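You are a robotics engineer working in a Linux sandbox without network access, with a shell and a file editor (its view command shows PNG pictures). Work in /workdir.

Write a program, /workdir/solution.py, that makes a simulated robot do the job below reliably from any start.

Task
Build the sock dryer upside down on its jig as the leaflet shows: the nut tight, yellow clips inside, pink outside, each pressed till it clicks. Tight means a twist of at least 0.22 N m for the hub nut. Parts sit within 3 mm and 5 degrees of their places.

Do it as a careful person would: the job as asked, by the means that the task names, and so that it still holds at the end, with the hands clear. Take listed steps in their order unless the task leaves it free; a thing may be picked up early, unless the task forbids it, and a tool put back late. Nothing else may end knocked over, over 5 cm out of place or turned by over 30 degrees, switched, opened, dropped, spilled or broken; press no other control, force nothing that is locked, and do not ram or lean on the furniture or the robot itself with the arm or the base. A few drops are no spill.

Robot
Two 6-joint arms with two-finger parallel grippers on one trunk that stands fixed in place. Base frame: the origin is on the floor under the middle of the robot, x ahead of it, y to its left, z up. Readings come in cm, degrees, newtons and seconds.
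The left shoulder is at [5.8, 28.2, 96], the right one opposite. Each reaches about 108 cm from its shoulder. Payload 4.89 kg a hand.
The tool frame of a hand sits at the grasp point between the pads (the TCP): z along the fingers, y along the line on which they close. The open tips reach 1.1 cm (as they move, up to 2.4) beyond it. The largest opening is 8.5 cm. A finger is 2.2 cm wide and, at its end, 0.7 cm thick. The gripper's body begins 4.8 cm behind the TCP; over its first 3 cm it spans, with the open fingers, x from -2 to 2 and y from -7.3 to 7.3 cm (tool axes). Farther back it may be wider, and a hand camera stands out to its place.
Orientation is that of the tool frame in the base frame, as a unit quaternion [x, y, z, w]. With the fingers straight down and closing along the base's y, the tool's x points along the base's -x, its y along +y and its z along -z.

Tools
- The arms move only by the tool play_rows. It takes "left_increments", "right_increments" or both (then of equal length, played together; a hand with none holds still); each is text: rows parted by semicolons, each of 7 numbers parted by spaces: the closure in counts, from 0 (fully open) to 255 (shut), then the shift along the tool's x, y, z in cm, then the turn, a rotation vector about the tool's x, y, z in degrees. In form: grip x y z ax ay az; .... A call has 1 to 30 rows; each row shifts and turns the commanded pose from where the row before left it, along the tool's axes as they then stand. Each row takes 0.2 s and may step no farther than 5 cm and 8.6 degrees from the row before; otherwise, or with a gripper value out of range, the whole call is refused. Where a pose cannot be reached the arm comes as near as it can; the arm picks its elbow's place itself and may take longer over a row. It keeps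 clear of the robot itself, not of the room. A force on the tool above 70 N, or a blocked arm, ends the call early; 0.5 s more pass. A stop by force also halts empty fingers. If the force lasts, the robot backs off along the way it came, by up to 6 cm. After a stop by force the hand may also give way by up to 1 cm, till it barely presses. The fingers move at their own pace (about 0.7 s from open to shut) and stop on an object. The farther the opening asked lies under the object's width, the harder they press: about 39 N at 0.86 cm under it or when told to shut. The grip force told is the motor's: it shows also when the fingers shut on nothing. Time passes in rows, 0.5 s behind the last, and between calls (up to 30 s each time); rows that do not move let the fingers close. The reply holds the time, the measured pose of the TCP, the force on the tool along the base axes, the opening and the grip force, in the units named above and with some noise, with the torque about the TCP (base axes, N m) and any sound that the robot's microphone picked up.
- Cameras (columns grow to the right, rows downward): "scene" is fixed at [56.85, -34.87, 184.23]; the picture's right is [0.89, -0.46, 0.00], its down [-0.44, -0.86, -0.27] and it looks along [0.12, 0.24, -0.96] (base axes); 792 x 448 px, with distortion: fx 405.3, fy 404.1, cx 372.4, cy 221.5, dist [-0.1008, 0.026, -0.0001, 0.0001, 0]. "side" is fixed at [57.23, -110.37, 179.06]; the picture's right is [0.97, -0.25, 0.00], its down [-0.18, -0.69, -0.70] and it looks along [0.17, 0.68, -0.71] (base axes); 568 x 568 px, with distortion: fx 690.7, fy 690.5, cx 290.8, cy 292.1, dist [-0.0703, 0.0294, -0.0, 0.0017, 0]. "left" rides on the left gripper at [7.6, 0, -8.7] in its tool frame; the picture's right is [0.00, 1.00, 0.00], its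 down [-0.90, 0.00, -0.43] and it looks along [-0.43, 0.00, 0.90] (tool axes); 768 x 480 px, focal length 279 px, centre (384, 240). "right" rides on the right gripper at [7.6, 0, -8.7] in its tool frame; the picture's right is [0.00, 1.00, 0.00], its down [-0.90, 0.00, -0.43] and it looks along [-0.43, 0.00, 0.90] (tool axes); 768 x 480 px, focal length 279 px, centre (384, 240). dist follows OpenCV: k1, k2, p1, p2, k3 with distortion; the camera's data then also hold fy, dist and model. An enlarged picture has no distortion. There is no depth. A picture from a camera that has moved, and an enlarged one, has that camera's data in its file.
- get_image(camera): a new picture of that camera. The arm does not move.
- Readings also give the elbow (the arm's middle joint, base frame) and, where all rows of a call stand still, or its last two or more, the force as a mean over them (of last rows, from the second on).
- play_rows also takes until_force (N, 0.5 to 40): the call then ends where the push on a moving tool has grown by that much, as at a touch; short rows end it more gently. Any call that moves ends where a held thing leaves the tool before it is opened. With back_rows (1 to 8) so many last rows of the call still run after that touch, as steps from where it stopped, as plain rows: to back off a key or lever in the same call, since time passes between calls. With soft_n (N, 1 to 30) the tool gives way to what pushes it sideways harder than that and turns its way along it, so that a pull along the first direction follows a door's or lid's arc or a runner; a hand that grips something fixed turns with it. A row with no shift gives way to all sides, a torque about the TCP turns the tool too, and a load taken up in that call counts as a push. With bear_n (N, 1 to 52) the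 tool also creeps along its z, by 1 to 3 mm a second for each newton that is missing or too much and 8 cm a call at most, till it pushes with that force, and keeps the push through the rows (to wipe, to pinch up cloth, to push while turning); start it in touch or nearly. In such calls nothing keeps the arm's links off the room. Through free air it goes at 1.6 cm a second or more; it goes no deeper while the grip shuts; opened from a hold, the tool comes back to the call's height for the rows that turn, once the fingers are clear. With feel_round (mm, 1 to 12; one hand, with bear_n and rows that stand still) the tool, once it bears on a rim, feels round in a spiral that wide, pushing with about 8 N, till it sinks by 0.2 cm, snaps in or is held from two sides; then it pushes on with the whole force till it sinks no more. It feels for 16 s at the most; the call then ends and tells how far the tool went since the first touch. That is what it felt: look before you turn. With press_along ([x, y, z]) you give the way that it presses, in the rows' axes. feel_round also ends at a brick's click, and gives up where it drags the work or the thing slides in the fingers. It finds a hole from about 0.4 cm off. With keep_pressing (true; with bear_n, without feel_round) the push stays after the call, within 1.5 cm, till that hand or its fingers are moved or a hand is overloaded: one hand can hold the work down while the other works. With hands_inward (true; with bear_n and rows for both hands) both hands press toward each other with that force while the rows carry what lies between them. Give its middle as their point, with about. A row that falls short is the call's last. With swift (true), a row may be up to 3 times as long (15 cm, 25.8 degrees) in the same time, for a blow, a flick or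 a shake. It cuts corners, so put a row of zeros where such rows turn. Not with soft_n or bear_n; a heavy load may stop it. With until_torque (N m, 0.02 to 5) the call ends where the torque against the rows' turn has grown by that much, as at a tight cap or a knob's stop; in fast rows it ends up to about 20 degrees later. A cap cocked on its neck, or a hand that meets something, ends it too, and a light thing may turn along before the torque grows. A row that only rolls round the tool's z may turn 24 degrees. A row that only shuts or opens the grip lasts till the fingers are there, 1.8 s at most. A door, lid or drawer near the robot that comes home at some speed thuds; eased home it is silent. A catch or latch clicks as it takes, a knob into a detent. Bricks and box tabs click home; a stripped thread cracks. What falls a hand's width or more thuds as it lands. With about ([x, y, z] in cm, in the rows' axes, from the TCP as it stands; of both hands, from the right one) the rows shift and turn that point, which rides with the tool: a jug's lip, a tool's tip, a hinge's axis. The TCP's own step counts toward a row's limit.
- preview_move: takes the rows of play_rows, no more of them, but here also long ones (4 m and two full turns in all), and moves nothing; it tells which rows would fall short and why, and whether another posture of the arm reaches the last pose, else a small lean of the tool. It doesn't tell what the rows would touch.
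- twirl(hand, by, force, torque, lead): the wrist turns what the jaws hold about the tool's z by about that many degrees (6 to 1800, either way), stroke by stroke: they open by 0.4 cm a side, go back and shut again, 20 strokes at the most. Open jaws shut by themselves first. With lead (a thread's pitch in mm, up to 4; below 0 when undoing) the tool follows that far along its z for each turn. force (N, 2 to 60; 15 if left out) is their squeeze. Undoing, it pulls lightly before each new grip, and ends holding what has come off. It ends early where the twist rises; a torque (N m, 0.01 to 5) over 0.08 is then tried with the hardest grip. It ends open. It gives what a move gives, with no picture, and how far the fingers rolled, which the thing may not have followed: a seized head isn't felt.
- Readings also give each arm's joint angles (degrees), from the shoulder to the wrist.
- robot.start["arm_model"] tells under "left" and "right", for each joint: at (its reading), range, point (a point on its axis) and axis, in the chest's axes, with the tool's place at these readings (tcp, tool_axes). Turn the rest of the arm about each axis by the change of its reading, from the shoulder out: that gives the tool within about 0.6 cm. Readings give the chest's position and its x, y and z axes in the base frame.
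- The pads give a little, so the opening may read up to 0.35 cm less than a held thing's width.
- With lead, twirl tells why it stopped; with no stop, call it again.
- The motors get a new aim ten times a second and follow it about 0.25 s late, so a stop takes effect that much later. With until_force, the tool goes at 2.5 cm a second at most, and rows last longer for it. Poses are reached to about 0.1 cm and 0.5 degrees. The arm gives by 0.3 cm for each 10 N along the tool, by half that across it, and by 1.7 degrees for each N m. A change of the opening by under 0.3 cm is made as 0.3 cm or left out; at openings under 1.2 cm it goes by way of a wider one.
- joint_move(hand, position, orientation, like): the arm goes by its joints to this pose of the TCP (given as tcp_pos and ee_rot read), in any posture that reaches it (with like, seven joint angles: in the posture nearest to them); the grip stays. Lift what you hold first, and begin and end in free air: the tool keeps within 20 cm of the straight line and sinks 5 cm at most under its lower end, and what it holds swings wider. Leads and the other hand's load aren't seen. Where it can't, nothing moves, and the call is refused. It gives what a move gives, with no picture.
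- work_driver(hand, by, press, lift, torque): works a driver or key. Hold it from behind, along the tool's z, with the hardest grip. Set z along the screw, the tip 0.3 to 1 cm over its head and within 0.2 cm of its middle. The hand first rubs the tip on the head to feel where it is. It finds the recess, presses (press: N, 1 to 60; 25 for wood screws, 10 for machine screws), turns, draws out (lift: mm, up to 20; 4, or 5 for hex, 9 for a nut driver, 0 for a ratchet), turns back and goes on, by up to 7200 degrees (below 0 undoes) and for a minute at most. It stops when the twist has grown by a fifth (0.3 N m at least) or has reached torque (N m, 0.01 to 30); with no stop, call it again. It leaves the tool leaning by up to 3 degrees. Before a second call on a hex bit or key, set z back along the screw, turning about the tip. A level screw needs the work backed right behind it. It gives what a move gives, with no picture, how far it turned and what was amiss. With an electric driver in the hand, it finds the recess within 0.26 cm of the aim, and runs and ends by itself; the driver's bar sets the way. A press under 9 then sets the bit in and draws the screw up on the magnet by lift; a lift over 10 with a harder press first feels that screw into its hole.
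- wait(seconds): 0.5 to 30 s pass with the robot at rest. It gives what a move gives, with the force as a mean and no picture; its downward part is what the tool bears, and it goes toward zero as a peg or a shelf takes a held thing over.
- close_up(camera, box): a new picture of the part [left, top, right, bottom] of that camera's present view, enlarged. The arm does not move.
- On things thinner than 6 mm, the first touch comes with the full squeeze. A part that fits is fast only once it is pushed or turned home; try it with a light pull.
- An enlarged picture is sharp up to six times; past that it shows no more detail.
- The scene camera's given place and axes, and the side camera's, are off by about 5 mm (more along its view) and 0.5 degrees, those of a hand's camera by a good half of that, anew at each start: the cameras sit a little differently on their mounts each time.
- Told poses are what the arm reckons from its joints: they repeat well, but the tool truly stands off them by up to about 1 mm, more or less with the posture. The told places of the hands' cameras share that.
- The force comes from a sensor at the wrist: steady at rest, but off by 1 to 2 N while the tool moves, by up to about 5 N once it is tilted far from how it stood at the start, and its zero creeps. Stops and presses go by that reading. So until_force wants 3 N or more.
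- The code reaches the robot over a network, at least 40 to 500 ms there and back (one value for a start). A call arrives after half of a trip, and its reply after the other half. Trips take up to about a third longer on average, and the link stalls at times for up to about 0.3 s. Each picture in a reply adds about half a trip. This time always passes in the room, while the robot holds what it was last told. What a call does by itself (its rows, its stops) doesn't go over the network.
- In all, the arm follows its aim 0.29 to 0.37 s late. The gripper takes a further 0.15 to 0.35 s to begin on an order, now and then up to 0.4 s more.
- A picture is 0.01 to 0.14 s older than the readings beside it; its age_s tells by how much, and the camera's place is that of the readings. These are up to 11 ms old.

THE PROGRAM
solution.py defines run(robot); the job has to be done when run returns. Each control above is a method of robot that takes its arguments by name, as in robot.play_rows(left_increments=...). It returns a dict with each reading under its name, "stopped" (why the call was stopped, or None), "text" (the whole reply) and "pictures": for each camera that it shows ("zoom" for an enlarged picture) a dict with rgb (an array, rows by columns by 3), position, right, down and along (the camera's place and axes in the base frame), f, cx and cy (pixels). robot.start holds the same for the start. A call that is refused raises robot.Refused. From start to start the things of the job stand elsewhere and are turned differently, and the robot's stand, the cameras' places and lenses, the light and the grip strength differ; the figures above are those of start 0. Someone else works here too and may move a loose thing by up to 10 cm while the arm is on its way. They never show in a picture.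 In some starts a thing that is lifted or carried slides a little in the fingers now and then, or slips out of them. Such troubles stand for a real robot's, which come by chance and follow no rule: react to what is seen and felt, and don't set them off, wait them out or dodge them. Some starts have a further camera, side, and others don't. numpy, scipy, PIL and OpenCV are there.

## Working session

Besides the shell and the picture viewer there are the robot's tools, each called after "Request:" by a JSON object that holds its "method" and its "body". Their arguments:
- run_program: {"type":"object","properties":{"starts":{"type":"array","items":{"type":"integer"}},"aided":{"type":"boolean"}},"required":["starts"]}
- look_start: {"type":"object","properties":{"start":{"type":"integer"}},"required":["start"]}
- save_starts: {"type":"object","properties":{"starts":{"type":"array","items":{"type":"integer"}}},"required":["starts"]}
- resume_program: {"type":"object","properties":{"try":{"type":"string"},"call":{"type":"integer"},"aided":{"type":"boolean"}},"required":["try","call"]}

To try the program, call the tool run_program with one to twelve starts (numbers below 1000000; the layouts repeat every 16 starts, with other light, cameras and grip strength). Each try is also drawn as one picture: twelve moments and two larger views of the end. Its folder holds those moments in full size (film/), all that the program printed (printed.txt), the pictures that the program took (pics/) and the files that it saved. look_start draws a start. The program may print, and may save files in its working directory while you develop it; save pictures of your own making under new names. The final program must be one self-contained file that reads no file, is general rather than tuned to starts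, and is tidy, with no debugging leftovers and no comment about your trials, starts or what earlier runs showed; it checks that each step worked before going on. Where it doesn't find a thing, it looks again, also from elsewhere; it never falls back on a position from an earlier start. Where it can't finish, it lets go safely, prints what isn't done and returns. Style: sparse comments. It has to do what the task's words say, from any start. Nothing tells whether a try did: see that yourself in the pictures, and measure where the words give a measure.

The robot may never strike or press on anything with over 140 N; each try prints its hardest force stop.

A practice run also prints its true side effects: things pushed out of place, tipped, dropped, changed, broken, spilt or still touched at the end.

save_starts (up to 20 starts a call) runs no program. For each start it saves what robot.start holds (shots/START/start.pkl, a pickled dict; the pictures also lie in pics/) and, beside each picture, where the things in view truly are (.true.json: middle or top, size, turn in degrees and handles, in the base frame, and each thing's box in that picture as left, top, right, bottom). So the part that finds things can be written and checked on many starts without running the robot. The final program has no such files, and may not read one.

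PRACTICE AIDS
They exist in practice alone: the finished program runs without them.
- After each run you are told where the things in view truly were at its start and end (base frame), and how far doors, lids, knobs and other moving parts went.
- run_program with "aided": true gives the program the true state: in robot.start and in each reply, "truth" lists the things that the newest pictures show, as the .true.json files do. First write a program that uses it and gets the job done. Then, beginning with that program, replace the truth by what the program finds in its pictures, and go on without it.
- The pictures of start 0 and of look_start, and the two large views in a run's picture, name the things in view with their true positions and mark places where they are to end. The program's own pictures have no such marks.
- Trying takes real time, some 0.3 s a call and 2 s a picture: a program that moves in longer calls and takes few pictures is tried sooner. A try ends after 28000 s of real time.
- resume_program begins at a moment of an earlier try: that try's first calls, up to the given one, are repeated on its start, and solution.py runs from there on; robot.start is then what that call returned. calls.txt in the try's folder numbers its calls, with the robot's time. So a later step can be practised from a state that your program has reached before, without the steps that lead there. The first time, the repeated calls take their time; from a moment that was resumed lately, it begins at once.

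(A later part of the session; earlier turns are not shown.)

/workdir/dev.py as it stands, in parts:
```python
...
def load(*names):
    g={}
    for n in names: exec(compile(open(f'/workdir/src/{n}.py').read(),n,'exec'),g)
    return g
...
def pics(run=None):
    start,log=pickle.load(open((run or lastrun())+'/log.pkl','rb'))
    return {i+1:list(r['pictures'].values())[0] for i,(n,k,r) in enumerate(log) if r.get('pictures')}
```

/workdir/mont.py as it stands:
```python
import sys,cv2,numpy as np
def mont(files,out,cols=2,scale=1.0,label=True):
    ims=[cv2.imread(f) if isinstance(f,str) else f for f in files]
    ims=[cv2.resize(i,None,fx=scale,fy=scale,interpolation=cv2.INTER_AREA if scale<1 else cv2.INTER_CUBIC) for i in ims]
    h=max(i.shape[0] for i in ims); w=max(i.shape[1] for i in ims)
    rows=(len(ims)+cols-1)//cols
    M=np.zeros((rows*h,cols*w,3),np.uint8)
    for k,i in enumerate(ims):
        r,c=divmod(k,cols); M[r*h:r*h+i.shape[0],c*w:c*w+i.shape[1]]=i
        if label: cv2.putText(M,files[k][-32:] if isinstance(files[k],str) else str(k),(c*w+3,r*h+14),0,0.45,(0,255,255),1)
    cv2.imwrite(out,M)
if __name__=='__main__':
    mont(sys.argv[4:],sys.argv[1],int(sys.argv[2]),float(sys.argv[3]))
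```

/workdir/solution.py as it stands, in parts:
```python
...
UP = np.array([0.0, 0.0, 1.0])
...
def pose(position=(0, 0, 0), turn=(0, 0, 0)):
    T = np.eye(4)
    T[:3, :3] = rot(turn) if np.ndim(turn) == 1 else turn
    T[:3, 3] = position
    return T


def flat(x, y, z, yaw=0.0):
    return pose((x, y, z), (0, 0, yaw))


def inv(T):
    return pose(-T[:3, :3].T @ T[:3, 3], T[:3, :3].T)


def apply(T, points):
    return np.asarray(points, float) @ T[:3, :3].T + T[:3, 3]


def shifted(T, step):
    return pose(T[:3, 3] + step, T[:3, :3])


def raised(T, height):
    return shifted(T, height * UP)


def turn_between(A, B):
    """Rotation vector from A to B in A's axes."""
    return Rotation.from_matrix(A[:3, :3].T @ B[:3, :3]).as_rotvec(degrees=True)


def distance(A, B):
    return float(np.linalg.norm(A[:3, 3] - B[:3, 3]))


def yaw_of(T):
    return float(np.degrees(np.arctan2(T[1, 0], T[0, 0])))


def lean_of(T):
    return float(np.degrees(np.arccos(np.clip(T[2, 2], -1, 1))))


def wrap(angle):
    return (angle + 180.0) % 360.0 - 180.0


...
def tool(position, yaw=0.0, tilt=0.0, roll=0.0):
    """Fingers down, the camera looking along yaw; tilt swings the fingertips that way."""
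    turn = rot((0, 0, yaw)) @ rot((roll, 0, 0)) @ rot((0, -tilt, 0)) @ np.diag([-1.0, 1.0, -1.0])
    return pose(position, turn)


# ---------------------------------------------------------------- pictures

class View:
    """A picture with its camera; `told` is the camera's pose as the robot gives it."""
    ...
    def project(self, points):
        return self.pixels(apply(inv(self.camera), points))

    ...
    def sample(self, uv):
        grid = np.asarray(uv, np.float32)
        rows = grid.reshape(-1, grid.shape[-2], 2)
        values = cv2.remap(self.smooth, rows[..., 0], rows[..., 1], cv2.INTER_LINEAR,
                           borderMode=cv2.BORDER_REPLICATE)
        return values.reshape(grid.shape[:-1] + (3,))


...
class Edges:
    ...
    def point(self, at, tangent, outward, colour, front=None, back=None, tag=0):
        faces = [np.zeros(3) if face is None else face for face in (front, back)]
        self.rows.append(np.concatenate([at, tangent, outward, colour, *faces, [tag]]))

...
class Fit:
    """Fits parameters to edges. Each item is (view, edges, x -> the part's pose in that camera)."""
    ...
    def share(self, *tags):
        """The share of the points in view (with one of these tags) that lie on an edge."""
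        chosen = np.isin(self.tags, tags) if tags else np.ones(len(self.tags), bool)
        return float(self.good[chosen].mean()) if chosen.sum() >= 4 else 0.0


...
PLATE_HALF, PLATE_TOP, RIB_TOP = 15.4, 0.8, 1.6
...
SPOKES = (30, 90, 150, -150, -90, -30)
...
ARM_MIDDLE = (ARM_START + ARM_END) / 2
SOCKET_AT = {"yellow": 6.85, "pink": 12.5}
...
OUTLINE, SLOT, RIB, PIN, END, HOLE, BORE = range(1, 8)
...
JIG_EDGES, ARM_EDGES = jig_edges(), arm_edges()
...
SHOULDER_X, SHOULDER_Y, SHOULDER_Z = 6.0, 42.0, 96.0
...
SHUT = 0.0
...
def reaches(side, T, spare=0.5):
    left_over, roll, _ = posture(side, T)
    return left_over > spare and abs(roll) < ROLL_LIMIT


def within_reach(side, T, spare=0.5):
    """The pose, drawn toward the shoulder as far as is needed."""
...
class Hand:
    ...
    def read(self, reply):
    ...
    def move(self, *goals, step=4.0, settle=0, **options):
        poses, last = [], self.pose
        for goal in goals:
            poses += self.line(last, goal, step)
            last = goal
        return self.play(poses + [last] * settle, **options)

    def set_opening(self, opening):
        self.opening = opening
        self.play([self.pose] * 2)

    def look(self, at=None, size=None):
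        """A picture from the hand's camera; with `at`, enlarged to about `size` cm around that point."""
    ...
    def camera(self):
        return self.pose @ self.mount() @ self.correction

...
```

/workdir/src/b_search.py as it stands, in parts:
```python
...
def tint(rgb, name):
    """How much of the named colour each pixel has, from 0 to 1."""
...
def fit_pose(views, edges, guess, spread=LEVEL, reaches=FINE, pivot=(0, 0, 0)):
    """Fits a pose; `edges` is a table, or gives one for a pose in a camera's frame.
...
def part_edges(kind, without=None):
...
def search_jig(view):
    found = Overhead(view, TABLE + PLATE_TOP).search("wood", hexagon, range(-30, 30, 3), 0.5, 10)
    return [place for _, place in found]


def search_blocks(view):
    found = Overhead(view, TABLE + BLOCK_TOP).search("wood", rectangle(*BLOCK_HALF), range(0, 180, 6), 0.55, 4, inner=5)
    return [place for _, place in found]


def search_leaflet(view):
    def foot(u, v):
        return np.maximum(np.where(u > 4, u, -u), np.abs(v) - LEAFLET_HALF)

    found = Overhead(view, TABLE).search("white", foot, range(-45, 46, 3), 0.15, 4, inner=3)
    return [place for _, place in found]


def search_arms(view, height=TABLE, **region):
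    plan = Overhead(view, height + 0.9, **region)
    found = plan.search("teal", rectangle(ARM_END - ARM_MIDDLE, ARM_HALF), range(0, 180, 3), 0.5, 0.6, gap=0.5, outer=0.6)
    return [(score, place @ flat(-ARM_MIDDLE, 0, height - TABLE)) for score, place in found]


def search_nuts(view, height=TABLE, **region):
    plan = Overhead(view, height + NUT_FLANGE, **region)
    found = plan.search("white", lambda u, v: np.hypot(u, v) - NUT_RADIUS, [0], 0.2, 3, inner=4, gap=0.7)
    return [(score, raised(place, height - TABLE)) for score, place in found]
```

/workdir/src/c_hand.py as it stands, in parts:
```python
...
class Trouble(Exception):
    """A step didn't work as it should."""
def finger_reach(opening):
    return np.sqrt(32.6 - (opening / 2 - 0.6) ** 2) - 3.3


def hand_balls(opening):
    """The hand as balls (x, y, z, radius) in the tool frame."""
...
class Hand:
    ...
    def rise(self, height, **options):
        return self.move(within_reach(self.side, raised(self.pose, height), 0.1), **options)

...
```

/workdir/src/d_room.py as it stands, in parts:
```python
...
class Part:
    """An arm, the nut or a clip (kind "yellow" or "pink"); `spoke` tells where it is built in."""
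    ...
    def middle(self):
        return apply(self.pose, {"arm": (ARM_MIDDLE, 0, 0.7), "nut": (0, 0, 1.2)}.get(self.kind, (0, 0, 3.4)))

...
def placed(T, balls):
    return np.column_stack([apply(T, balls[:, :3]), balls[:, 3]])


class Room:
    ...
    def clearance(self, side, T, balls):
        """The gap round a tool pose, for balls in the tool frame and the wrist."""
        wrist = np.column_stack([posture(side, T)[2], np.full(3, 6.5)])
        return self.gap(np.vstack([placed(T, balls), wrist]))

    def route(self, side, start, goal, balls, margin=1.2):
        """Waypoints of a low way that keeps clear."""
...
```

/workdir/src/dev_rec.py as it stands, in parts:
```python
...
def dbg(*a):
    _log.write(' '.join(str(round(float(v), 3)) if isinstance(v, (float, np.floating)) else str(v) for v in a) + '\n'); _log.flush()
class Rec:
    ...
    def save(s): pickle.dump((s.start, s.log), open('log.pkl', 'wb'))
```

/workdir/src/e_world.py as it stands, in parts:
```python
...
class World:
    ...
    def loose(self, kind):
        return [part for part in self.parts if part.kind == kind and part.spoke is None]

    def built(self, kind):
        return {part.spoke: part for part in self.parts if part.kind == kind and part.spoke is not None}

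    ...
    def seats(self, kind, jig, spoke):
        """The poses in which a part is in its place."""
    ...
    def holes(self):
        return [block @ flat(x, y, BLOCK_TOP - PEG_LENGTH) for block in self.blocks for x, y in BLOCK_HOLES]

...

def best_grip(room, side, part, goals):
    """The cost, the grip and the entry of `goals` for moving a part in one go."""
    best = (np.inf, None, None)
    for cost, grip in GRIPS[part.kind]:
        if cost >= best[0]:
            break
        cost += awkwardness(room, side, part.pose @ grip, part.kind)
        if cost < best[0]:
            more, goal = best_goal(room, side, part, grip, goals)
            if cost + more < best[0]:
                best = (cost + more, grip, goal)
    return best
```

```bash
cd /workdir; cat > src/f_job.py <<'E'


# ---------------------------------------------------------------- the job

NUT_TORQUE, NUT_PITCH = 0.35, 2.0
PRESS_LIMIT = 55.0


class Job(World):
    def __init__(self, robot):
        super().__init__()
        self.robot = robot
        self.hands = [Hand(robot, "left"), Hand(robot, "right")]
        self.scene_shift = np.eye(4)

    # ---- moving

    def go(self, hand, goal):
        """Goes by a clear way, with the other hand at rest."""
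        for other in self.hands:
            if other is not hand:
                self.park(other)
        balls = hand_balls(max(hand.opening, hand.width))
        if hand.part:
            balls = np.vstack([balls, placed(hand.held, hand.part.balls())])
        if not hand.move(*self.room(hand.part).route(hand.side, hand.pose, goal, balls), settle=1):
            raise Trouble(f"the {hand.side} hand was stopped on its way ({hand.stopped})")

    def park(self, hand):
        if distance(hand.pose, hand.rest) > 1:
            stops = [hand.rest] if self.jig is None else \
                self.room(hand.part).route(hand.side, hand.pose, hand.rest, hand_balls(hand.width), 2.5)
            hand.move(*stops)

    def nearest_hand(self, point):
        return self.hands[int(point[1] < 0)]

    def look_at(self, hand, point, size):
        """Brings the hand's camera over a point, as far as the arm reaches, and takes a picture."""
        yaw = np.degrees(np.arctan2(point[1] - hand.sign * SHOULDER_Y, point[0] - SHOULDER_X))
        room = self.room()
        for tilt, away in ((0, 15), (15, 15), (30, 15), (40, 20), (45, 28), (50, 38)):
            T = tool((0, 0, 0), yaw, tilt)
            T = shifted(T, point - apply(T, (3.4, 0, away)))
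            if reaches(hand.side, T) and room.clearance(hand.side, T, hand_balls(hand.width)) > 2:
                self.go(hand, T)
                return hand.look(point, size)
        raise Trouble("no place to look from")

    # ---- finding things

    def scene(self):
        for hand in self.hands:
            self.park(hand)
        view = View(self.robot.get_image(camera="scene")["pictures"]["scene"])
        view.camera = self.scene_shift @ view.told
        return view

    def find_fixtures(self):
        view = self.scene()
        jigs = search_jig(view)
        if not jigs:
            raise Trouble("the jig isn't in sight")
        seen, _ = fit_pose([view], JIG_EDGES, jigs[0], reaches=COARSE)
        self.jig = seen
        fits = [fit_pose([view], LEAFLET_EDGES, place, reaches=(2, 1, 0.6, 0.3)) for place in search_leaflet(view)
                if distance(place, self.jig) < 55]
        leaflet, fit = max(fits, key=lambda entry: entry[1].share(), default=(None, None))
        self.leaflet = leaflet if fit and fit.share() > 0.55 else None
        for hand in self.hands:
            self.calibrate(hand)
        self.jig = self.hands[0].jig
        self.scene_shift = self.jig @ inv(seen)
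        if self.leaflet is not None:
            self.leaflet = self.scene_shift @ self.leaflet
        view.camera = self.scene_shift @ view.told
        fits = [fit_pose([view], BLOCK_EDGES, place, reaches=COARSE) for place in search_blocks(view)
                if distance(place, self.jig) > PLATE_HALF]
        self.blocks = [place for place, fit in fits if fit.share() > 0.4]
        dbg("fixtures", self.jig[:3, 3], self.leaflet is not None and (self.leaflet[:2, 3], yaw_of(self.leaflet)), [(b[:2, 3], yaw_of(b)) for b in self.blocks])
        self.list_parts(view)

    def calibrate(self, hand):
        """Finds how the hand's camera sits, and where the jig is for this hand, from four sides."""
        hub, views = self.jig[:3, 3], []
        over = hub + (-3, 4 * hand.sign, 16)
        for T in (tool(over, 100 * hand.sign), tool(over), tool(over, -100 * hand.sign),
                  tool(hub + (3, -2 * hand.sign, 13), -25 * hand.sign, 25)):
            self.go(hand, within_reach(hand.side, T))
            views.append(hand.look())
        items = [(view, JIG_EDGES, lambda x, view=view: inv(view.told @ pose(x[:3], x[3:6])) @ self.jig @ flat(x[6], x[7], 0, x[8]))
                 for view in views]
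        fit = Fit(items, np.zeros(9), [0.4] * 6 + [2, 2, 3], (2.5, 1.2, 0.6, 0.3, 0.15, 0.08))
        dbg("calib", fit.x, fit.share(), fit.share(OUTLINE), fit.share(SLOT), fit.share(PIN))
        if fit.share() < 0.5:
            raise Trouble("the jig doesn't look as it should")
        hand.correction = pose(fit.x[:3], fit.x[3:6])
        hand.jig = self.jig @ flat(fit.x[6], fit.x[7], 0, fit.x[8])

    def on_leaflet(self, view, point):
        if self.leaflet is None:
            return False
        board = inv(self.leaflet @ pose(turn=(0, LEAFLET_LEAN, 0)))
        eye, at = apply(board, [view.camera[:3, 3], point])
        _, y, z = eye + (at - eye) * eye[0] / (eye[0] - at[0])
        return at[0] > 0 and abs(y) < LEAFLET_HALF and 0 < z < LEAFLET_LENGTH

    def list_parts(self, view):
        """Lists anew what lies loose, the likeliest first."""
        self.parts = [part for part in self.parts if part.spoke is not None]
        found = []
        for score, place in search_arms(view):
            place, fit = fit_pose([view], ARM_EDGES, place, reaches=COARSE[1:])
            found.append((score + fit.share(OUTLINE, END), Part("arm", place)))
        for score, place in search_nuts(view)[:12]:
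            place, fit = fit_pose([view], part_edges("nut"), place, reaches=COARSE[:3])
            found.append((2 * fit.share(FLANGE), Part("nut", place)))
        for place in self.holes():
            colours = view.sample(view.project(apply(place, [(0, 0, z) for z in (2.5, 3.5, 4.5, 5.5)])))
            found += [(1 + tint(colours, kind).mean(), Part(kind, place)) for kind in SOCKET_AT]
        for score, part in sorted(found, key=lambda entry: -entry[0]):
            taken = any(other.kind == part.kind and np.linalg.norm(other.middle() - part.middle()) < 1.2 + 2 * (other.spoke is not None)
                        for other in self.parts)
            if score > 1.25 and not taken and not self.on_leaflet(view, part.middle()):
                self.parts.append(part)
                dbg("  listed", part.kind, part.middle(), yaw_of(part.pose), score)

    def locate(self, part):
        """Looks at a loose part from close by. Returns the hand that looked."""
        hand = self.nearest_hand(part.middle())
        view = self.look_at(hand, part.middle(), 24)
        region = dict(middle=part.middle(), half=(14, 14))
        if part.kind == "arm":
            guesses = [place @ flat(ARM_MIDDLE, 0, 0, turn) @ flat(-ARM_MIDDLE, 0, 0)
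                       for _, place in search_arms(view, **region) for turn in (0, 180)]
        else:
            guesses = [place for _, place in search_nuts(view, **region)]
        fits = [fit_pose([view], part_edges(part.kind), place, reaches=COARSE[1:] + (0.08,)) for place in guesses
                if np.linalg.norm(Part(part.kind, place).middle() - part.middle()) < 2.5]
        place, fit = max(fits, key=lambda entry: entry[1].share(), default=(None, None))
        dbg("locate", part.kind, [(p[:2, 3], yaw_of(p), [round(f.share(t), 2) for t in (0, OUTLINE, END, HOLE, BORE)]) for p, f in fits])
        if not fit or fit.share() < 0.5:
            self.parts.remove(part)
            raise Trouble(f"the {part.kind} isn't where it was")
        part.pose = place
        return hand

    def measure(self, hand, part, reaches=FINE):
        """Makes sure of a standing part from where the hand is."""
        view = hand.look(part.middle(), 14 if part.kind == "arm" else 9)
        place, fit = fit_pose([view], part_edges(part.kind, PEG), part.pose, reaches=reaches)
        dbg("measure", part.kind, fit.x, fit.share(), len(fit.good), truth_of(self.robot, part.kind, place))
        if fit.share() < 0.45:
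            raise Trouble(f"the {part.kind} isn't where it was")
        part.pose = place

    def measure_held(self, hand, views):
        """Finds how the part sits in the fingers."""
        part = hand.part
        pivot = apply(inv(hand.held), (0, 0, finger_reach(hand.width) - 0.6))
        spread = {"arm": (0.4, 0.06, 0.1, 1.5, 3, 0.7), "nut": (0.3, 0.3, 0.05, 1, 1, 0.05)}.get(part.kind, (0.1, 0.06, 0.06, 0.3, 2, 0.5))
        place, fit = fit_pose(views, part_edges(part.kind), hand.pose @ hand.held, spread, pivot=pivot)
        dbg("held", part.kind, fit.x, fit.share(), len(fit.good), truth_of(self.robot, part.kind, place))
        if fit.share() < 0.4:
            raise Trouble(f"the {part.kind} isn't in the hand as it should be")
        hand.held = inv(hand.pose) @ place

    # ---- picking up and putting down

    def goals(self, kind, hand, spokes):
        return [(seat, spoke) for spoke in spokes for seat in self.seats(kind, hand.jig, spoke)]

    def plan(self, parts, spokes):
        """The part, hand and grip for the plainest move into place, or else to a stand from which there is one."""
        def choose(parts, goals_for):
            options = []
            for part in parts:
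                for hand in self.hands:
                    cost, grip, goal = best_grip(self.room(part), hand.side, part, goals_for(hand))
                    options.append((cost + 1.5 * (distance(hand.pose, hand.rest) < 1), part, hand, grip, goal))
            return min(options, key=lambda option: option[0])

        kind = parts[0].kind
        cost, *choice = choose(parts, lambda hand: self.goals(kind, hand, spokes))
        if cost == np.inf:
            stands = self.useful_stands(parts[0], spokes)
            cost, *choice = choose(parts[:1], lambda hand: stands)
        dbg("plan", kind, cost, choice[1].side, choice[2] is not None and (choice[2][:3, 3], choice[2][:3, 0], choice[2][:3, 2], choice[3][0][:3, 3], choice[3][1]))
        if cost == np.inf:
            raise Trouble(f"no grip for the {kind}")
        return choice

    def useful_stands(self, part, spokes):
        room, found = self.room(part), []
        for place in sorted(self.stands(part), key=lambda place: distance(place, part.pose)):
            moved = Part(part.kind, place)
            if any(best_grip(room, hand.side, moved, self.goals(part.kind, hand, spokes), 6)[0] < 6 for hand in self.hands):
                found.append((place, None))
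            if len(found) == 16:
                break
        return found

    def pick(self, hand, part, grip):
        hover = HOVER[part.kind]
        hand.opening = OPENING[part.kind]
        self.go(hand, raised(part.pose @ grip, hover))
        self.measure(hand, part, (0.8,) + FINE)
        hand.move(raised(part.pose @ grip, hover - 0.5))
        hand.move(part.pose @ grip, until_force=5)
        if distance(hand.pose, part.pose @ grip) > 0.35:
            raise Trouble(f"the fingers met something by the {part.kind}")
        self.measure(hand, part)
        hand.set_opening(SHUT)
        if abs(hand.width - HELD_WIDTH[part.kind]) > 0.4:
            raise Trouble(f"the fingers missed the {part.kind}")
        hand.part, hand.held = part, inv(hand.pose) @ part.pose
        hand.held[1, 3] -= apply(hand.held, (grip[0, 3] * (part.kind == "arm"), 0, 0.7))[1]
        hand.rise(1.5, step=0.75)
        self.measure_held(hand, [hand.look(apply(hand.pose @ hand.held, (3, 0, 0) if part.kind == "arm" else (0, 0, 2)), 12)])

    def release(self, hand):
        part = hand.part
        part.pose = hand.pose @ hand.held
        hand.part = None
        hand.set_opening(OPENING[part.kind])
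        hand.rise(HOVER[part.kind], step=1.5, settle=1)

    def offset(self, hand, place):
        """How far the held part is from a place, along the base axes."""
        return (hand.pose @ hand.held)[:3, 3] - place[:3, 3]

    def put_down(self, hand, place):
        part = hand.part
        self.go(hand, raised(place, 2) @ inv(hand.held))
        hand.move(raised(place, -0.1) @ inv(hand.held), until_force=4)
        self.release(hand)
        part.pose = place

    def seat_arm(self, hand, spoke):
        part = hand.part
        seat = self.seats("arm", hand.jig, spoke)[0]
        self.go(hand, raised(seat, 2.6) @ inv(hand.held))
        for height in (1.6, 1.35):
            views = [hand.look(), hand.look(apply(seat, (0.5, 0, 1.5)), 8)]
            self.measure_held(hand, views)
            jig, fit = fit_pose(views, JIG_EDGES, hand.jig, (0.2, 0.2, 0.02, 0.05, 0.05, 0.3))
            dbg("jig", fit.x, [round(fit.share(t), 2) for t in (OUTLINE, RIB, SLOT, PIN)])
            seat = self.seats("arm", jig, spoke)[0]
            hand.move(raised(seat, height) @ inv(hand.held), settle=1)
        hand.move(raised(seat, 1.2) @ inv(hand.held), settle=1)
        dbg("off", self.offset(hand, seat))
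        hand.move(raised(seat, -0.15) @ inv(hand.held), step=0.2, until_force=4)
        dbg("off", self.offset(hand, seat))
        if self.offset(hand, seat)[2] > 0.25:
            raise Trouble("the arm doesn't go onto its pin")
        self.release(hand)
        part.pose = seat
        self.measure(hand, part)
        dbg("seated", (inv(seat) @ part.pose)[:3, 3], turn_between(seat, part.pose))
        part.pose = self.jig @ inv(jig) @ part.pose
        part.spoke = spoke

    def add_arm(self):
        spokes = [spoke for spoke in SPOKES if spoke not in self.built("arm")]
        arms = self.loose("arm")[:len(spokes)]
        if not arms:
            raise Trouble("no arm in sight")
        part = min(arms, key=lambda arm: (arm.middle()[1] > 0, arm.middle()[0]))
        self.locate(part)
        part, hand, grip, (place, spoke) = self.plan([part], spokes)
        self.pick(hand, part, grip)
        if spoke is None:
            self.put_down(hand, place)
        else:
            self.seat_arm(hand, spoke)
E
python3 - <<'E'
p='/workdir/src/e_world.py';s=open(p).read()
s=s.replace('def best_grip(room, side, part, goals):','def best_grip(room, side, part, goals, limit=np.inf):').replace('best = (np.inf, None, None)\n    for cost, grip','best = (limit, None, None)\n    for cost, grip')
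open(p,'w').write(s)
E
cat >> src/dev_rec.py <<'E'
def truth_of(robot, kind, T):
    tr = getattr(robot, '__dict__', {}).get('truth')
    if not tr: return ''
    things = tr['things'] if isinstance(tr, dict) else tr
    mid = Part(kind, T).middle()
    c = [x for x in things if kind in x['name']]
    if not c: return 'T:none'
    x = min(c, key=lambda x: np.linalg.norm(mid - x['centre']))
    return 'T:est-true %s yaw %.1f tilt %.1f/%s' % ((mid - x['centre']).round(2), wrap(2 * (yaw_of(T) - x['yaw'])) / 2, lean_of(T), x['tilt'])
def checkpoint(job):
    import copy
    r = job.robot; job.robot = None
    for h in job.hands: h.robot = None
    d = {k: v for k, v in job.__dict__.items() if k not in ('hands', 'parts')}
    d['parts'] = [dict(p.__dict__) for p in job.parts]
    d['hands'] = [{**h.__dict__, 'part': job.parts.index(h.part) if h.part else None} for h in job.hands]
    pickle.dump(d, open('state_%d.pkl' % r.n, 'wb'))
    job.robot = r
    for h in job.hands: h.robot = r
    dbg('checkpoint', r.n)
def restore(robot, blob):
    import base64
    d = pickle.loads(base64.b64decode(blob)); job = Job.__new__(Job); job.__dict__.update(d); job.robot = robot
    job.parts = []
    for x in d['parts']:
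        p = Part.__new__(Part); p.__dict__.update(x); job.parts.append(p)
    job.hands = []
    for x in d['hands']:
        h = Hand.__new__(Hand); h.__dict__.update(x); h.robot = robot; h.part = None if x['part'] is None else job.parts[x['part']]; job.hands.append(h)
    return job
def run(robot):
    robot = Rec(robot)
    try: main(robot)
    except Exception: dbg(traceback.format_exc()); print(traceback.format_exc()[-300:])
    robot.save()
E
cat > t1.py <<'E'
def main(robot):
    job=Job(robot)
    job.find_fixtures();checkpoint(job)
    while len(job.built('arm'))<6:
        try: job.add_arm();checkpoint(job)
        except Trouble as e:
            dbg('TROUBLE',e)
            if any(h.part for h in job.hands) or robot.n>300: return
            for h in job.hands:
                if h.pose[2,3]<82: h.set_opening(2.8);h.rise(4)
            job.list_parts(job.scene())
    for h in job.hands: job.park(h)
    checkpoint(job)
E
cat > mk.sh <<'E'
#!/bin/bash
# usage: mk.sh main.py [state.pkl]
cd /workdir
cat src/[a-z]_*.py src/dev_rec.py > solution.py
if [ -n "$2" ]; then echo "STATE='$(base64 -w0 $2)'" >> solution.py; fi
cat $1 >> solution.py
python3 -m py_compile solution.py
E
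chmod +x mk.sh; ./mk.sh t1.py; ls src
```

```text
a_core.py
b_parts.py
b_search.py
c_hand.py
d_room.py
dev_rec.py
e_world.py
f_job.py
```

Request:
{"method": "run_program", "body": {"starts": [0,1], "aided": true}}

```text
start 0: the program ran to its end; ended at 71 s after 39 calls; force stops 0; side effects: dryer arm1 is still touched; picture: runs/009_start0/film.png
truly, at the start (base frame, cm): dryer arm middle [75.4, 22.4, 74.7], turned -89.0 degrees; dryer arm middle [66.2, -28.5, 74.7], turned -68.0 degrees; dryer arm middle [67.7, 7.2, 74.7], turned 31.0 degrees; dryer arm middle [68.7, -53.1, 74.7], turned -155.0 degrees; dryer arm middle [70.3, 21.4, 74.7], turned 101.0 degrees; dryer arm middle [74.7, -36.7, 74.7], turned -98.0 degrees; hub nut middle [108.1, 24.8, 75.2], turned 168.0 degrees; yellow sock clip middle [80.0, 28.0, 78.0], turned -90.0 degrees; yellow sock clip middle [80.0, 22.5, 78.0], turned -90.0 degrees; yellow sock clip middle [80.0, 17.0, 78.0], turned -90.0 degrees; yellow sock clip middle [85.6, 28.0, 78.0], turned -90.0 degrees; yellow sock clip middle [85.6, 22.5, 78.0], turned -90.0 degrees; yellow sock clip middle [85.6, 17.0, 78.0], turned -90.0 degrees; pink sock clip middle [80.0, -35.0, 78.0], turned -90.0 degrees; pink sock clip middle [80.0, -40.5, 78.0], turned -90.0 degrees; pink sock clip middle [80.0, -46.0, 78.0], turned -90.0 degrees
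truly, at the end (base frame, cm): dryer arm middle [75.4, 22.4, 74.7], turned -89.0 degrees; dryer arm middle [70.8, -13.3, 77.3], turned -150.0 degrees; dryer arm middle [67.7, 7.2, 74.7], turned 31.0 degrees; dryer arm middle [68.7, -53.1, 74.7], turned -155.0 degrees; dryer arm middle [70.3, 21.4, 74.7], turned 101.0 degrees; dryer arm middle [74.7, -36.7, 74.7], turned -98.0 degrees; hub nut middle [108.1, 24.8, 75.2], turned 168.0 degrees; yellow sock clip middle [80.0, 28.0, 78.0], turned -90.0 degrees; yellow sock clip middle [80.0, 22.5, 78.0], turned -90.0 degrees; yellow sock clip middle [80.0, 17.0, 78.0], turned -90.0 degrees; yellow sock clip middle [85.6, 28.0, 78.0], turned -90.0 degrees; yellow sock clip middle [85.6, 22.5, 78.0], turned -90.0 degrees; yellow sock clip middle [85.6, 17.0, 78.0], turned -90.0 degrees; pink sock clip middle [80.0, -35.0, 78.0], turned -90.0 degrees; pink sock clip middle [80.0, -40.5, 78.0], turned -90.0 degrees; pink sock clip middle [80.0, -46.0, 78.0], turned -90.0 degrees

start 1: the program ran to its end; ended at 71 s after 39 calls; force stops 0; side effects: dryer arm1 is still touched; picture: runs/009_start1/film.png
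truly, at the start (base frame, cm): dryer arm middle [70.6, 19.6, 74.7], turned 38.0 degrees; dryer arm middle [73.7, -22.8, 74.7], turned -44.0 degrees; dryer arm middle [101.2, 44.1, 74.7], turned 94.0 degrees; dryer arm middle [100.8, -11.3, 74.7], turned -111.0 degrees; dryer arm middle [101.9, 33.9, 74.7], turned -180.0 degrees; dryer arm middle [89.0, -43.5, 74.7], turned 171.0 degrees; hub nut middle [99.0, 22.1, 75.2], turned 127.0 degrees; yellow sock clip middle [85.0, 38.0, 78.0], turned -90.0 degrees; yellow sock clip middle [85.0, 32.5, 78.0], turned -90.0 degrees; yellow sock clip middle [85.0, 27.0, 78.0], turned -90.0 degrees; yellow sock clip middle [90.6, 38.0, 78.0], turned -90.0 degrees; yellow sock clip middle [90.6, 32.5, 78.0], turned -90.0 degrees; yellow sock clip middle [90.6, 27.0, 78.0], turned -90.0 degrees; pink sock clip middle [85.0, -25.0, 78.0], turned -90.0 degrees; pink sock clip middle [85.0, -30.5, 78.0], turned -90.0 degrees; pink sock clip middle [85.0, -36.0, 78.0], turned -90.0 degrees
truly, at the end (base frame, cm): dryer arm middle [70.6, 19.6, 74.7], turned 38.0 degrees; dryer arm middle [83.2, -7.7, 77.4], turned -90.0 degrees; dryer arm middle [101.2, 44.1, 74.7], turned 94.0 degrees; dryer arm middle [100.8, -11.3, 74.7], turned -111.0 degrees; dryer arm middle [101.9, 33.9, 74.7], turned -180.0 degrees; dryer arm middle [89.0, -43.5, 74.7], turned 171.0 degrees; hub nut middle [99.0, 22.1, 75.2], turned 127.0 degrees; yellow sock clip middle [85.0, 38.0, 78.0], turned -90.0 degrees; yellow sock clip middle [85.0, 32.5, 78.0], turned -90.0 degrees; yellow sock clip middle [85.0, 27.0, 78.0], turned -90.0 degrees; yellow sock clip middle [90.6, 38.0, 78.0], turned -90.0 degrees; yellow sock clip middle [90.6, 32.5, 78.0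], turned -90.0 degrees; yellow sock clip middle [90.6, 27.0, 78.0], turned -90.0 degrees; pink sock clip middle [85.0, -25.0, 78.0], turned -90.0 degrees; pink sock clip middle [85.0, -30.5, 78.0], turned -90.0 degrees; pink sock clip middle [85.0, -36.0, 78.0], turned -90.0 degrees
```

```bash
cd /workdir; cut -c1-260 runs/009_start0/log.txt; tail -22 runs/009_start1/log.txt | cut -c1-260
```

```text
   #1 play_ l t 2.0 [39.93, 37.94, 103.97] F [-0.3, -0.3, 0.5] M [0.05, -0.01, 0.03] w 8.51 0.0  
   #2 play_ r t 4.5 [39.97, -37.98, 103.99] F [-0.1, 0.1, 0.6] M [-0.04, -0.01, 0.0] w 8.51 0.0  
   #3 get_image scene
   #4 play_ l t 10.6 [75.64, -4.5, 89.76] F [0.2, -0.3, 0.8] M [0.05, 0.07, 0.02] w 8.51 0.1  
   #5 get_image left
   #6 play_ l t 14.6 [75.75, -4.59, 90.04] F [0.0, -0.3, 0.2] M [0.05, 0.03, 0.0] w 8.51 0.1  
   #7 get_image left
   #8 play_ l t 18.6 [75.69, -4.47, 90.04] F [0.2, -0.1, 0.2] M [0.02, 0.06, -0.04] w 8.51 0.1  
   #9 get_image left
   #10 play_ l t 22.4 [81.7, -10.49, 86.95] F [1.5, -0.4, 0.2] M [0.04, 0.21, 0.0] w 8.51 0.1  
   #11 get_image left
calib [ 0.097 -0.101  0.055 -0.221 -0.011 -0.213 -0.544 -0.459 -0.382] 0.963 1.0 0.987 0.797
   #12 play_ l t 28.2 [39.9, 37.89, 103.98] F [0.3, -0.4, 0.5] M [0.08, 0.07, 0.0] w 8.51 0.0  
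   #13 play_ r t 33.1 [75.84, -12.74, 89.86] F [-0.4, 0.1, 0.5] M [-0.02, -0.06, 0.01] w 8.51 0.0  
   #14 get_image right
   #15 play_ r t 37.1 [75.6, -12.62, 90.05] F [-0.4, 0.4, 0.6] M [-0.07, -0.06, 0.0] w 8.51 0.0  
   #16 get_image right
   #17 play_ r t 41.2 [75.67, -12.44, 90.09] F [-0.2, 0.3, 0.3] M [-0.06, -0.05, 0.02] w 8.51 0.0  
   #18 get_image right
   #19 play_ r t 45.0 [81.5, -6.44, 86.98] F [0.4, 0.5, 0.3] M [-0.08, 0.06, -0.01] w 8.51 0.1  
   #20 get_image right
calib [ 0.321  0.255 -0.41  -0.08  -0.105 -0.157 -0.363 -0.413 -0.311] 0.956 0.998 0.949 0.855
fixtures [78.13  -9.    74.004] (array([100.962, -13.434]), 8.426037663518814) [(array([ 82.748, -40.669]), 90.15779552921678), (array([82.752, 22.749]), 89.74085101853768)]
  listed nut [108.269  25.218  75.2  ] -0.012 2.0
  listed pink [ 85.563 -46.161  78.   ] 90.158 2.0
  listed pink [ 79.963 -46.177  78.   ] 90.158 2.0
  listed pink [ 85.548 -40.661  78.   ] 90.158 2.0
  listed pink [ 79.933 -35.177  78.   ] 90.158 1.995
  listed yellow [79.952 22.761 78.   ] 89.741 1.993
  listed pink [ 79.948 -40.677  78.   ] 90.158 1.993
  listed pink [ 85.533 -35.161  78.   ] 90.158 1.992
  listed yellow [79.977 28.261 78.   ] 89.741 1.992
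  listed arm [ 68.566 -53.295  74.7  ] 24.482 1.985
  listed yellow [79.927 17.261 78.   ] 89.741 1.976
  listed yellow [85.552 22.736 78.   ] 89.741 1.976
  listed arm [ 74.55 -36.84  74.7 ] 81.715 1.97
  listed arm [ 65.989 -28.582  74.7  ] 111.74 1.967
  listed yellow [85.527 17.236 78.   ] 89.741 1.958
  listed yellow [85.577 28.236 78.   ] 89.741 1.939
  listed arm [67.455  7.352 74.699] 30.927 1.887
  listed arm [75.327 22.672 74.7  ] 90.889 1.836
  listed arm [70.145 21.635 74.7  ] 100.668 1.827
  listed arm [115.531 -64.193  74.7  ] 94.787 1.421
checkpoint 20
   #21 play_ r t 49.5 [69.28, -27.8, 89.73] F [-0.2, 0.4, 0.8] M [-0.06, -0.02, 0.01] w 8.51 0.1  
   #22 close_up right
locate arm [(array([ 68.759, -34.491]), 111.93689592067257, [0.0, 0.85, 1.0, 0.05, 0.17]), (array([ 63.901, -22.431]), -68.10183466254975, [0.0, 0.84, 1.0, 0.65, 0.82])]
plan arm 2.229 right (array([4.   , 0.   , 2.559]), array([-1.,  0.,  0.]), array([ 0.,  0., -1.]), array([ 76.322, -10.11 ,  75.604]), -150)
   #23 play_ r t 53.8 [65.37, -26.16, 79.53] F [-0.3, 0.0, 0.8] M [-0.01, -0.04, 0.01] w 2.36 0.0  
   #24 close_up right
measure arm [ 0.04  -0.007  0.02  -0.    -0.021  0.029] 0.962 158 T:est-true [ 0.14 -0.    0.01] yaw -0.1 tilt 0.0/0
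   #25 play_ r t 55.2 [65.31, -26.29, 79.07] F [-0.6, -0.1, 0.7] M [0.03, -0.08, 0.01] w 2.36 0.0  
   #26 play_ r t 57.1 [65.38, -26.19, 76.53] F [-0.4, 0.3, 0.6] M [-0.05, -0.06, 0.01] w 2.36 0.0 {'until_force': 5} 
   #27 close_up right
measure arm [ 0.005  0.011  0.008 -0.    -0.002  0.051] 0.924 118 T:est-true [0.15 0.   0.02] yaw -0.0 tilt 0.0/0
   #28 play_ r t 59.1 [65.38, -26.2, 76.53] F [-0.2, 0.4, 0.7] M [-0.06, -0.04, 0.0] w 1.41 38.6  
   #29 play_ r t 60.4 [65.37, -26.2, 78.06] F [-0.2, -0.1, -0.1] M [0.01, -0.02, 0.0] w 1.41 38.5  
   #30 close_up right
held arm [ 0.002  0.029 -0.01   0.082  0.117  0.044] 0.911 101 T:est-true [0.1  0.02 0.02] yaw 0.0 tilt 0.0/0
   #31 play_ r t 64.4 [72.85, -12.18, 80.83] F [-0.4, 0.1, 0.3] M [-0.01, -0.06, 0.01] w 1.41 38.8  
   #32 get_image right
   #33 close_up right
held arm [ 0.007  0.032  0.002  0.104 -0.728  0.147] 0.737 156 T:est-true [0.01 0.03 0.04] yaw 0.4 tilt 0.7/0
jig [-0.003 -0.007  0.     0.013  0.042  0.01 ] [1.0, 0.72, 0.77, 0.55]
   #34 play_ r t 66.3 [72.8, -12.09, 79.68] F [-0.3, -0.1, 0.6] M [0.02, -0.06, 0.01] w 1.41 38.4  
   #35 get_image right
   #36 close_up right
held arm [ 0.007 -0.003  0.008  0.072  0.104  0.077] 0.897 155 T:est-true [ 0.04 -0.03  0.12] yaw 0.0 tilt 0.2/1
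jig [-0.007  0.012  0.03   0.007  0.04   0.004] [1.0, 0.78, 0.78, 0.57]
   #37 play_ r t 68.2 [72.76, -12.19, 79.51] F [-0.4, -0.1, 0.5] M [0.01, -0.06, 0.01] w 1.41 39.3  
   #38 play_ r t 69.5 [72.81, -12.02, 79.31] F [-0.1, 0.4, 0.5] M [-0.07, -0.01, 0.0] w 1.41 38.8  
off [-0.045  0.088  1.162]
   #39 play_ r t 70.9 [72.88, -11.99, 79.19] F [-0.1, 0.0, 2.1] M [0.01, -0.11, 0.0] w 1.41 39.1 {'until_force': 4} ["stopped in row 4 (right hand): the force on the tool changed by as much as was asked; the commanded pose now lies on the row's line, as far al
off [0.037 0.103 1.046]
TROUBLE the arm doesn't go onto its pin
   #27 close_up right
measure arm [-0.008 -0.003  0.007  0.     0.002  0.011] 0.993 136 T:est-true [ 0.01  0.07 -0.02] yaw -0.0 tilt 0.0/0
   #28 play_ r t 59.3 [71.92, -21.04, 76.53] F [0.6, -0.3, 0.1] M [0.01, 0.08, -0.01] w 1.4 44.6  
   #29 play_ r t 60.6 [71.94, -21.04, 78.03] F [0.4, 0.1, -1.6] M [-0.01, 0.05, -0.01] w 1.4 44.9  
   #30 close_up right
held arm [ 0.051  0.061  0.006  0.035  0.303 -0.445] 0.991 111 T:est-true [ 0.02  0.06 -0.01] yaw -0.5 tilt 0.4/0
   #31 play_ r t 63.8 [83.17, -5.14, 80.69] F [-0.1, -0.5, -1.4] M [0.06, 0.0, 0.0] w 1.4 44.7  
   #32 get_image right
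   #33 close_up right
held arm [-0.013 -0.001 -0.04   0.141  2.781 -0.175] 0.949 175 T:est-true [-0.02 -0.02 -0.  ] yaw -0.1 tilt 2.7/2
jig [ 0.034 -0.045  0.008  0.024  0.032 -0.001] [1.0, 0.75, 0.8, 0.69]
   #34 play_ r t 65.8 [83.32, -5.23, 79.8] F [0.4, -0.1, -0.5] M [0.02, 0.05, 0.0] w 1.4 44.9  
   #35 get_image right
   #36 close_up right
held arm [-0.023  0.002 -0.005 -0.086 -0.097  0.007] 0.965 173 T:est-true [0.01 0.02 0.02] yaw -0.1 tilt 0.1/1
jig [ 0.031 -0.027 -0.005  0.023  0.031 -0.001] [1.0, 0.7, 0.82, 0.72]
   #37 play_ r t 67.8 [83.3, -5.22, 79.5] F [0.1, -0.1, -1.1] M [0.0, 0.02, 0.01] w 1.4 44.1  
   #38 play_ r t 69.1 [83.2, -5.19, 79.38] F [0.8, -0.4, -0.9] M [0.05, 0.11, 0.0] w 1.4 44.8  
off [-0.007 -0.009  1.197]
   #39 play_ r t 70.5 [83.2, -5.19, 79.27] F [-0.2, -0.6, 0.6] M [0.13, -0.06, 0.0] w 1.4 45.0 {'until_force': 4} ["stopped in row 4 (right hand): the force on the tool changed by as much as was asked; the commanded pose now lies on the row's line, as far alon
off [-0.014  0.02   1.131]
TROUBLE the arm doesn't go onto its pin
```

```bash
cd /workdir; python3 - <<'E'
from dev import *
from mont import mont
ims=[]
for r in ('009_start0','009_start1'):
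    P=pics('runs/'+r)
    ims+=[np.ascontiguousarray(P[k]['rgb'][...,::-1]) for k in (30,33,36)]
mont(ims,'v/a.png',3,.8,label=False)
start,log=pickle.load(open('runs/009_start1/log.pkl','rb'));print(log[-1][2]['text'])
E
```

```text
t: 70.5
left_tcp_pos: [39.88, 37.85, 104.01]
left_ee_rot: [0.0, 1.0, 0.0, 0.0]
left_wrist_force: [0.3, -0.5, 0.6]
left_ft_torque: [0.08, 0.04, 0.0]
left_gripper_width: 8.53
left_grasp_force: 0.1
left_joint angles: [-16.1, -24.0, 0.0, 123.7, 99.8, 90.0, -16.1]
left_elbow: [-10.4, 36.52, 134.8]
right_tcp_pos: [83.2, -5.19, 79.27]
right_ee_rot: [0.707, 0.707, -0.017, 0.013]
right_wrist_force: [-0.2, -0.6, 0.6]
right_ft_torque: [0.13, -0.06, 0.0]
right_gripper_width: 1.4
right_grasp_force: 45.0
right_joint angles: [17.1, 62.5, 0.0, 45.2, 106.8, 92.2, 107.1]
right_elbow: [41.8, -30.21, 115.62]
right joints allow a turn about the tool's z of: [60.0, -280.0]
chest position: [-0.01, 0.01, 95.98]
chest axes: [[1.0, 0.0, 0.0], [0.0, 1.0, 0.0], [0.0, 0.0, 1.0]]
stopped in row 4 (right hand): the force on the tool changed by as much as was asked; the commanded pose now lies on the row's line, as far along as the tool got
```

View /workdir/v/a.png

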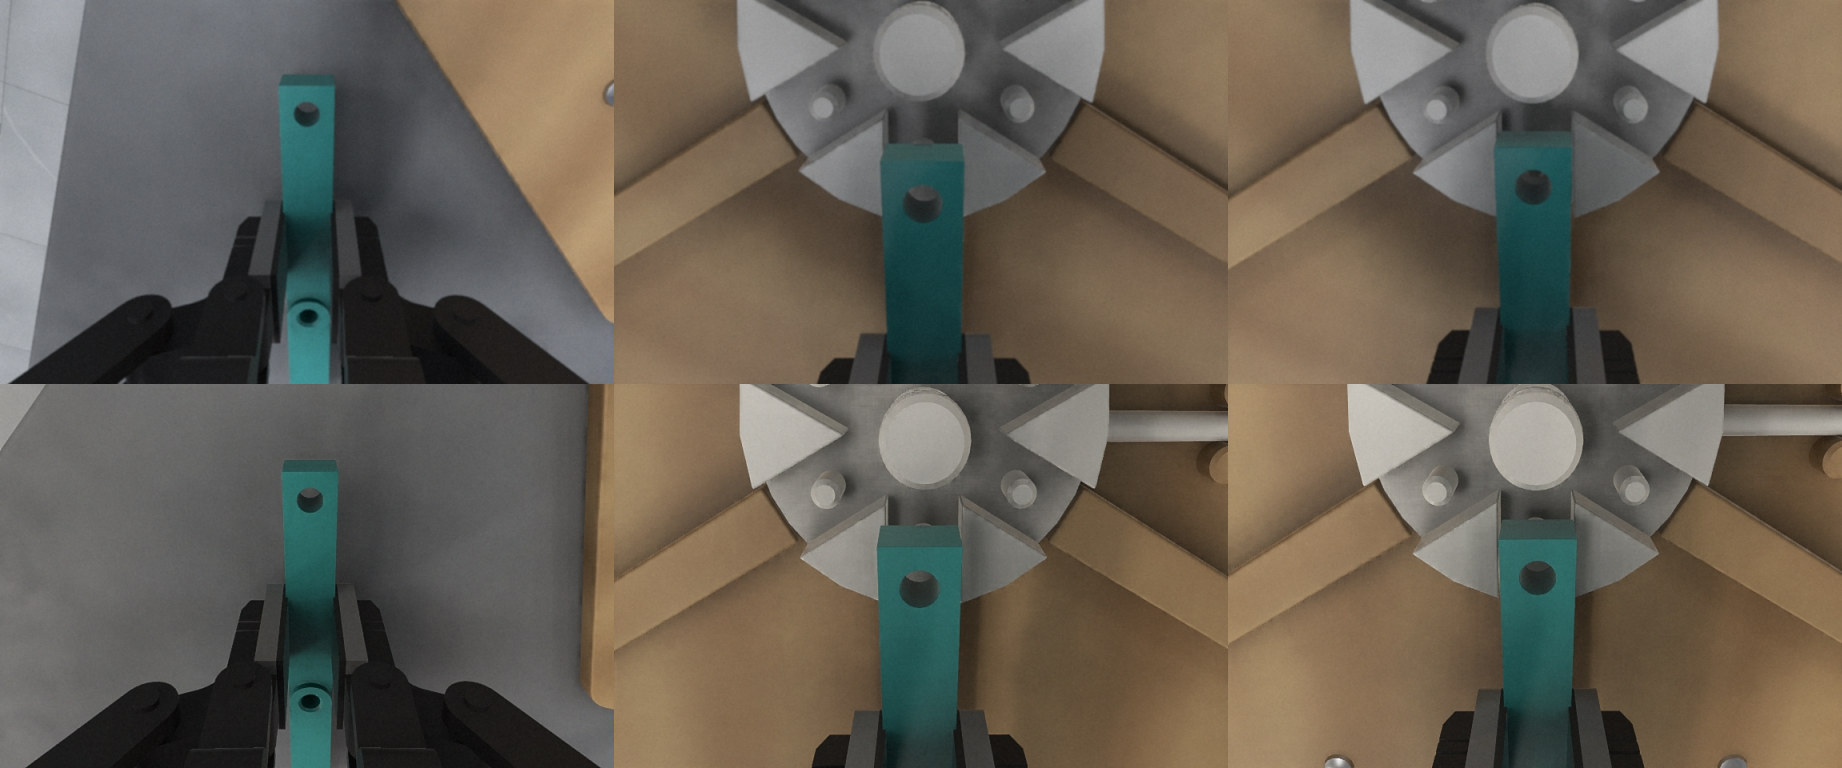

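```bash
cd /workdir; cat > t2.py <<'E'
def main(robot):
    job=restore(robot,STATE);h=job.hands[1];h.read(robot.start);h.opening=0
    job.hands[0].read(robot.start)
    at=h.jig[:3,3]+UP*3.5
    at=at+2.3*(h.pose[:3,3]-at)/np.linalg.norm(h.pose[:3,3]-at)
    h.look(at,4)
    for k in range(8):
        h.move(raised(h.pose,-.1))
        if k%2: h.look(at,4)
        if h.force[2]>12: break
E
./mk.sh t2.py runs/009_start1/state_20.pkl
```

```text
(no output)
```

Request:
{"method": "resume_program", "body": {"try": "runs/009_start1", "call": 39, "aided": true}}

```text
start 1: the program ran to its end; ended at 81 s after 13 calls; force stops 0; side effects: dryer arm1 is still touched; picture: runs/010_start1/film.png
truly, at the start (base frame, cm): dryer arm middle [70.6, 19.6, 74.7], turned 38.0 degrees; dryer arm middle [73.7, -22.8, 74.7], turned -44.0 degrees; dryer arm middle [101.2, 44.1, 74.7], turned 94.0 degrees; dryer arm middle [100.8, -11.3, 74.7], turned -111.0 degrees; dryer arm middle [101.9, 33.9, 74.7], turned -180.0 degrees; dryer arm middle [89.0, -43.5, 74.7], turned 171.0 degrees; hub nut middle [99.0, 22.1, 75.2], turned 127.0 degrees; yellow sock clip middle [85.0, 38.0, 78.0], turned -90.0 degrees; yellow sock clip middle [85.0, 32.5, 78.0], turned -90.0 degrees; yellow sock clip middle [85.0, 27.0, 78.0], turned -90.0 degrees; yellow sock clip middle [90.6, 38.0, 78.0], turned -90.0 degrees; yellow sock clip middle [90.6, 32.5, 78.0], turned -90.0 degrees; yellow sock clip middle [90.6, 27.0, 78.0], turned -90.0 degrees; pink sock clip middle [85.0, -25.0, 78.0], turned -90.0 degrees; pink sock clip middle [85.0, -30.5, 78.0], turned -90.0 degrees; pink sock clip middle [85.0, -36.0, 78.0], turned -90.0 degrees
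truly, at the end (base frame, cm): dryer arm middle [70.6, 19.6, 74.7], turned 38.0 degrees; dryer arm middle [83.2, -7.8, 76.5], turned -90.0 degrees; dryer arm middle [101.2, 44.1, 74.7], turned 94.0 degrees; dryer arm middle [100.8, -11.3, 74.7], turned -111.0 degrees; dryer arm middle [101.9, 33.9, 74.7], turned -180.0 degrees; dryer arm middle [89.0, -43.5, 74.7], turned 171.0 degrees; hub nut middle [99.0, 22.1, 75.2], turned 127.0 degrees; yellow sock clip middle [85.0, 38.0, 78.0], turned -90.0 degrees; yellow sock clip middle [85.0, 32.5, 78.0], turned -90.0 degrees; yellow sock clip middle [85.0, 27.0, 78.0], turned -90.0 degrees; yellow sock clip middle [90.6, 38.0, 78.0], turned -90.0 degrees; yellow sock clip middle [90.6, 32.5, 78.0], turned -90.0 degrees; yellow sock clip middle [90.6, 27.0, 78.0], turned -90.0 degrees; pink sock clip middle [85.0, -25.0, 78.0], turned -90.0 degrees; pink sock clip middle [85.0, -30.5, 78.0], turned -90.0 degrees; pink sock clip middle [85.0, -36.0, 78.0], turned -90.0 degrees
```

```bash
cd /workdir; cut -c1-200 $(ls -d runs/* | tail -1)/log.txt; python3 - <<'E'
from dev import *
from mont import mont
P=pics();mont([np.ascontiguousarray(p['rgb'][...,::-1]) for p in P.values()],'v/a.png',3,.7,label=False)
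E
```

```text
   #1 close_up right
   #2 play_ r t 72.0 [83.23, -5.2, 79.27] F [-0.5, -0.5, 2.2] M [0.11, -0.03, 0.0] w 1.4 45.0  
   #3 play_ r t 73.1 [83.24, -5.2, 79.26] F [-0.8, -1.5, 4.3] M [0.24, -0.01, 0.04] w 1.4 44.8  
   #4 close_up right
   #5 play_ r t 74.6 [83.25, -5.2, 79.25] F [-1.4, -1.7, 6.4] M [0.33, 0.06, 0.06] w 1.4 44.1  
   #6 play_ r t 75.7 [83.25, -5.18, 79.26] F [-1.1, -1.4, 6.3] M [0.35, 0.07, 0.05] w 1.4 44.9  
   #7 close_up right
   #8 play_ r t 77.2 [83.23, -5.19, 79.23] F [-0.2, -0.4, 8.8] M [0.48, 0.07, 0.01] w 1.4 44.8  
   #9 play_ r t 78.3 [83.21, -5.23, 78.68] F [0.4, -0.1, -0.5] M [0.03, 0.04, 0.0] w 1.4 45.1  
   #10 close_up right
   #11 play_ r t 79.7 [83.23, -5.2, 78.56] F [-0.1, -0.1, -0.1] M [0.02, -0.01, -0.01] w 1.4 44.9  
   #12 play_ r t 80.8 [83.21, -5.21, 78.43] F [-0.1, 0.0, -0.2] M [0.01, -0.02, -0.01] w 1.4 44.6  
   #13 close_up right
```

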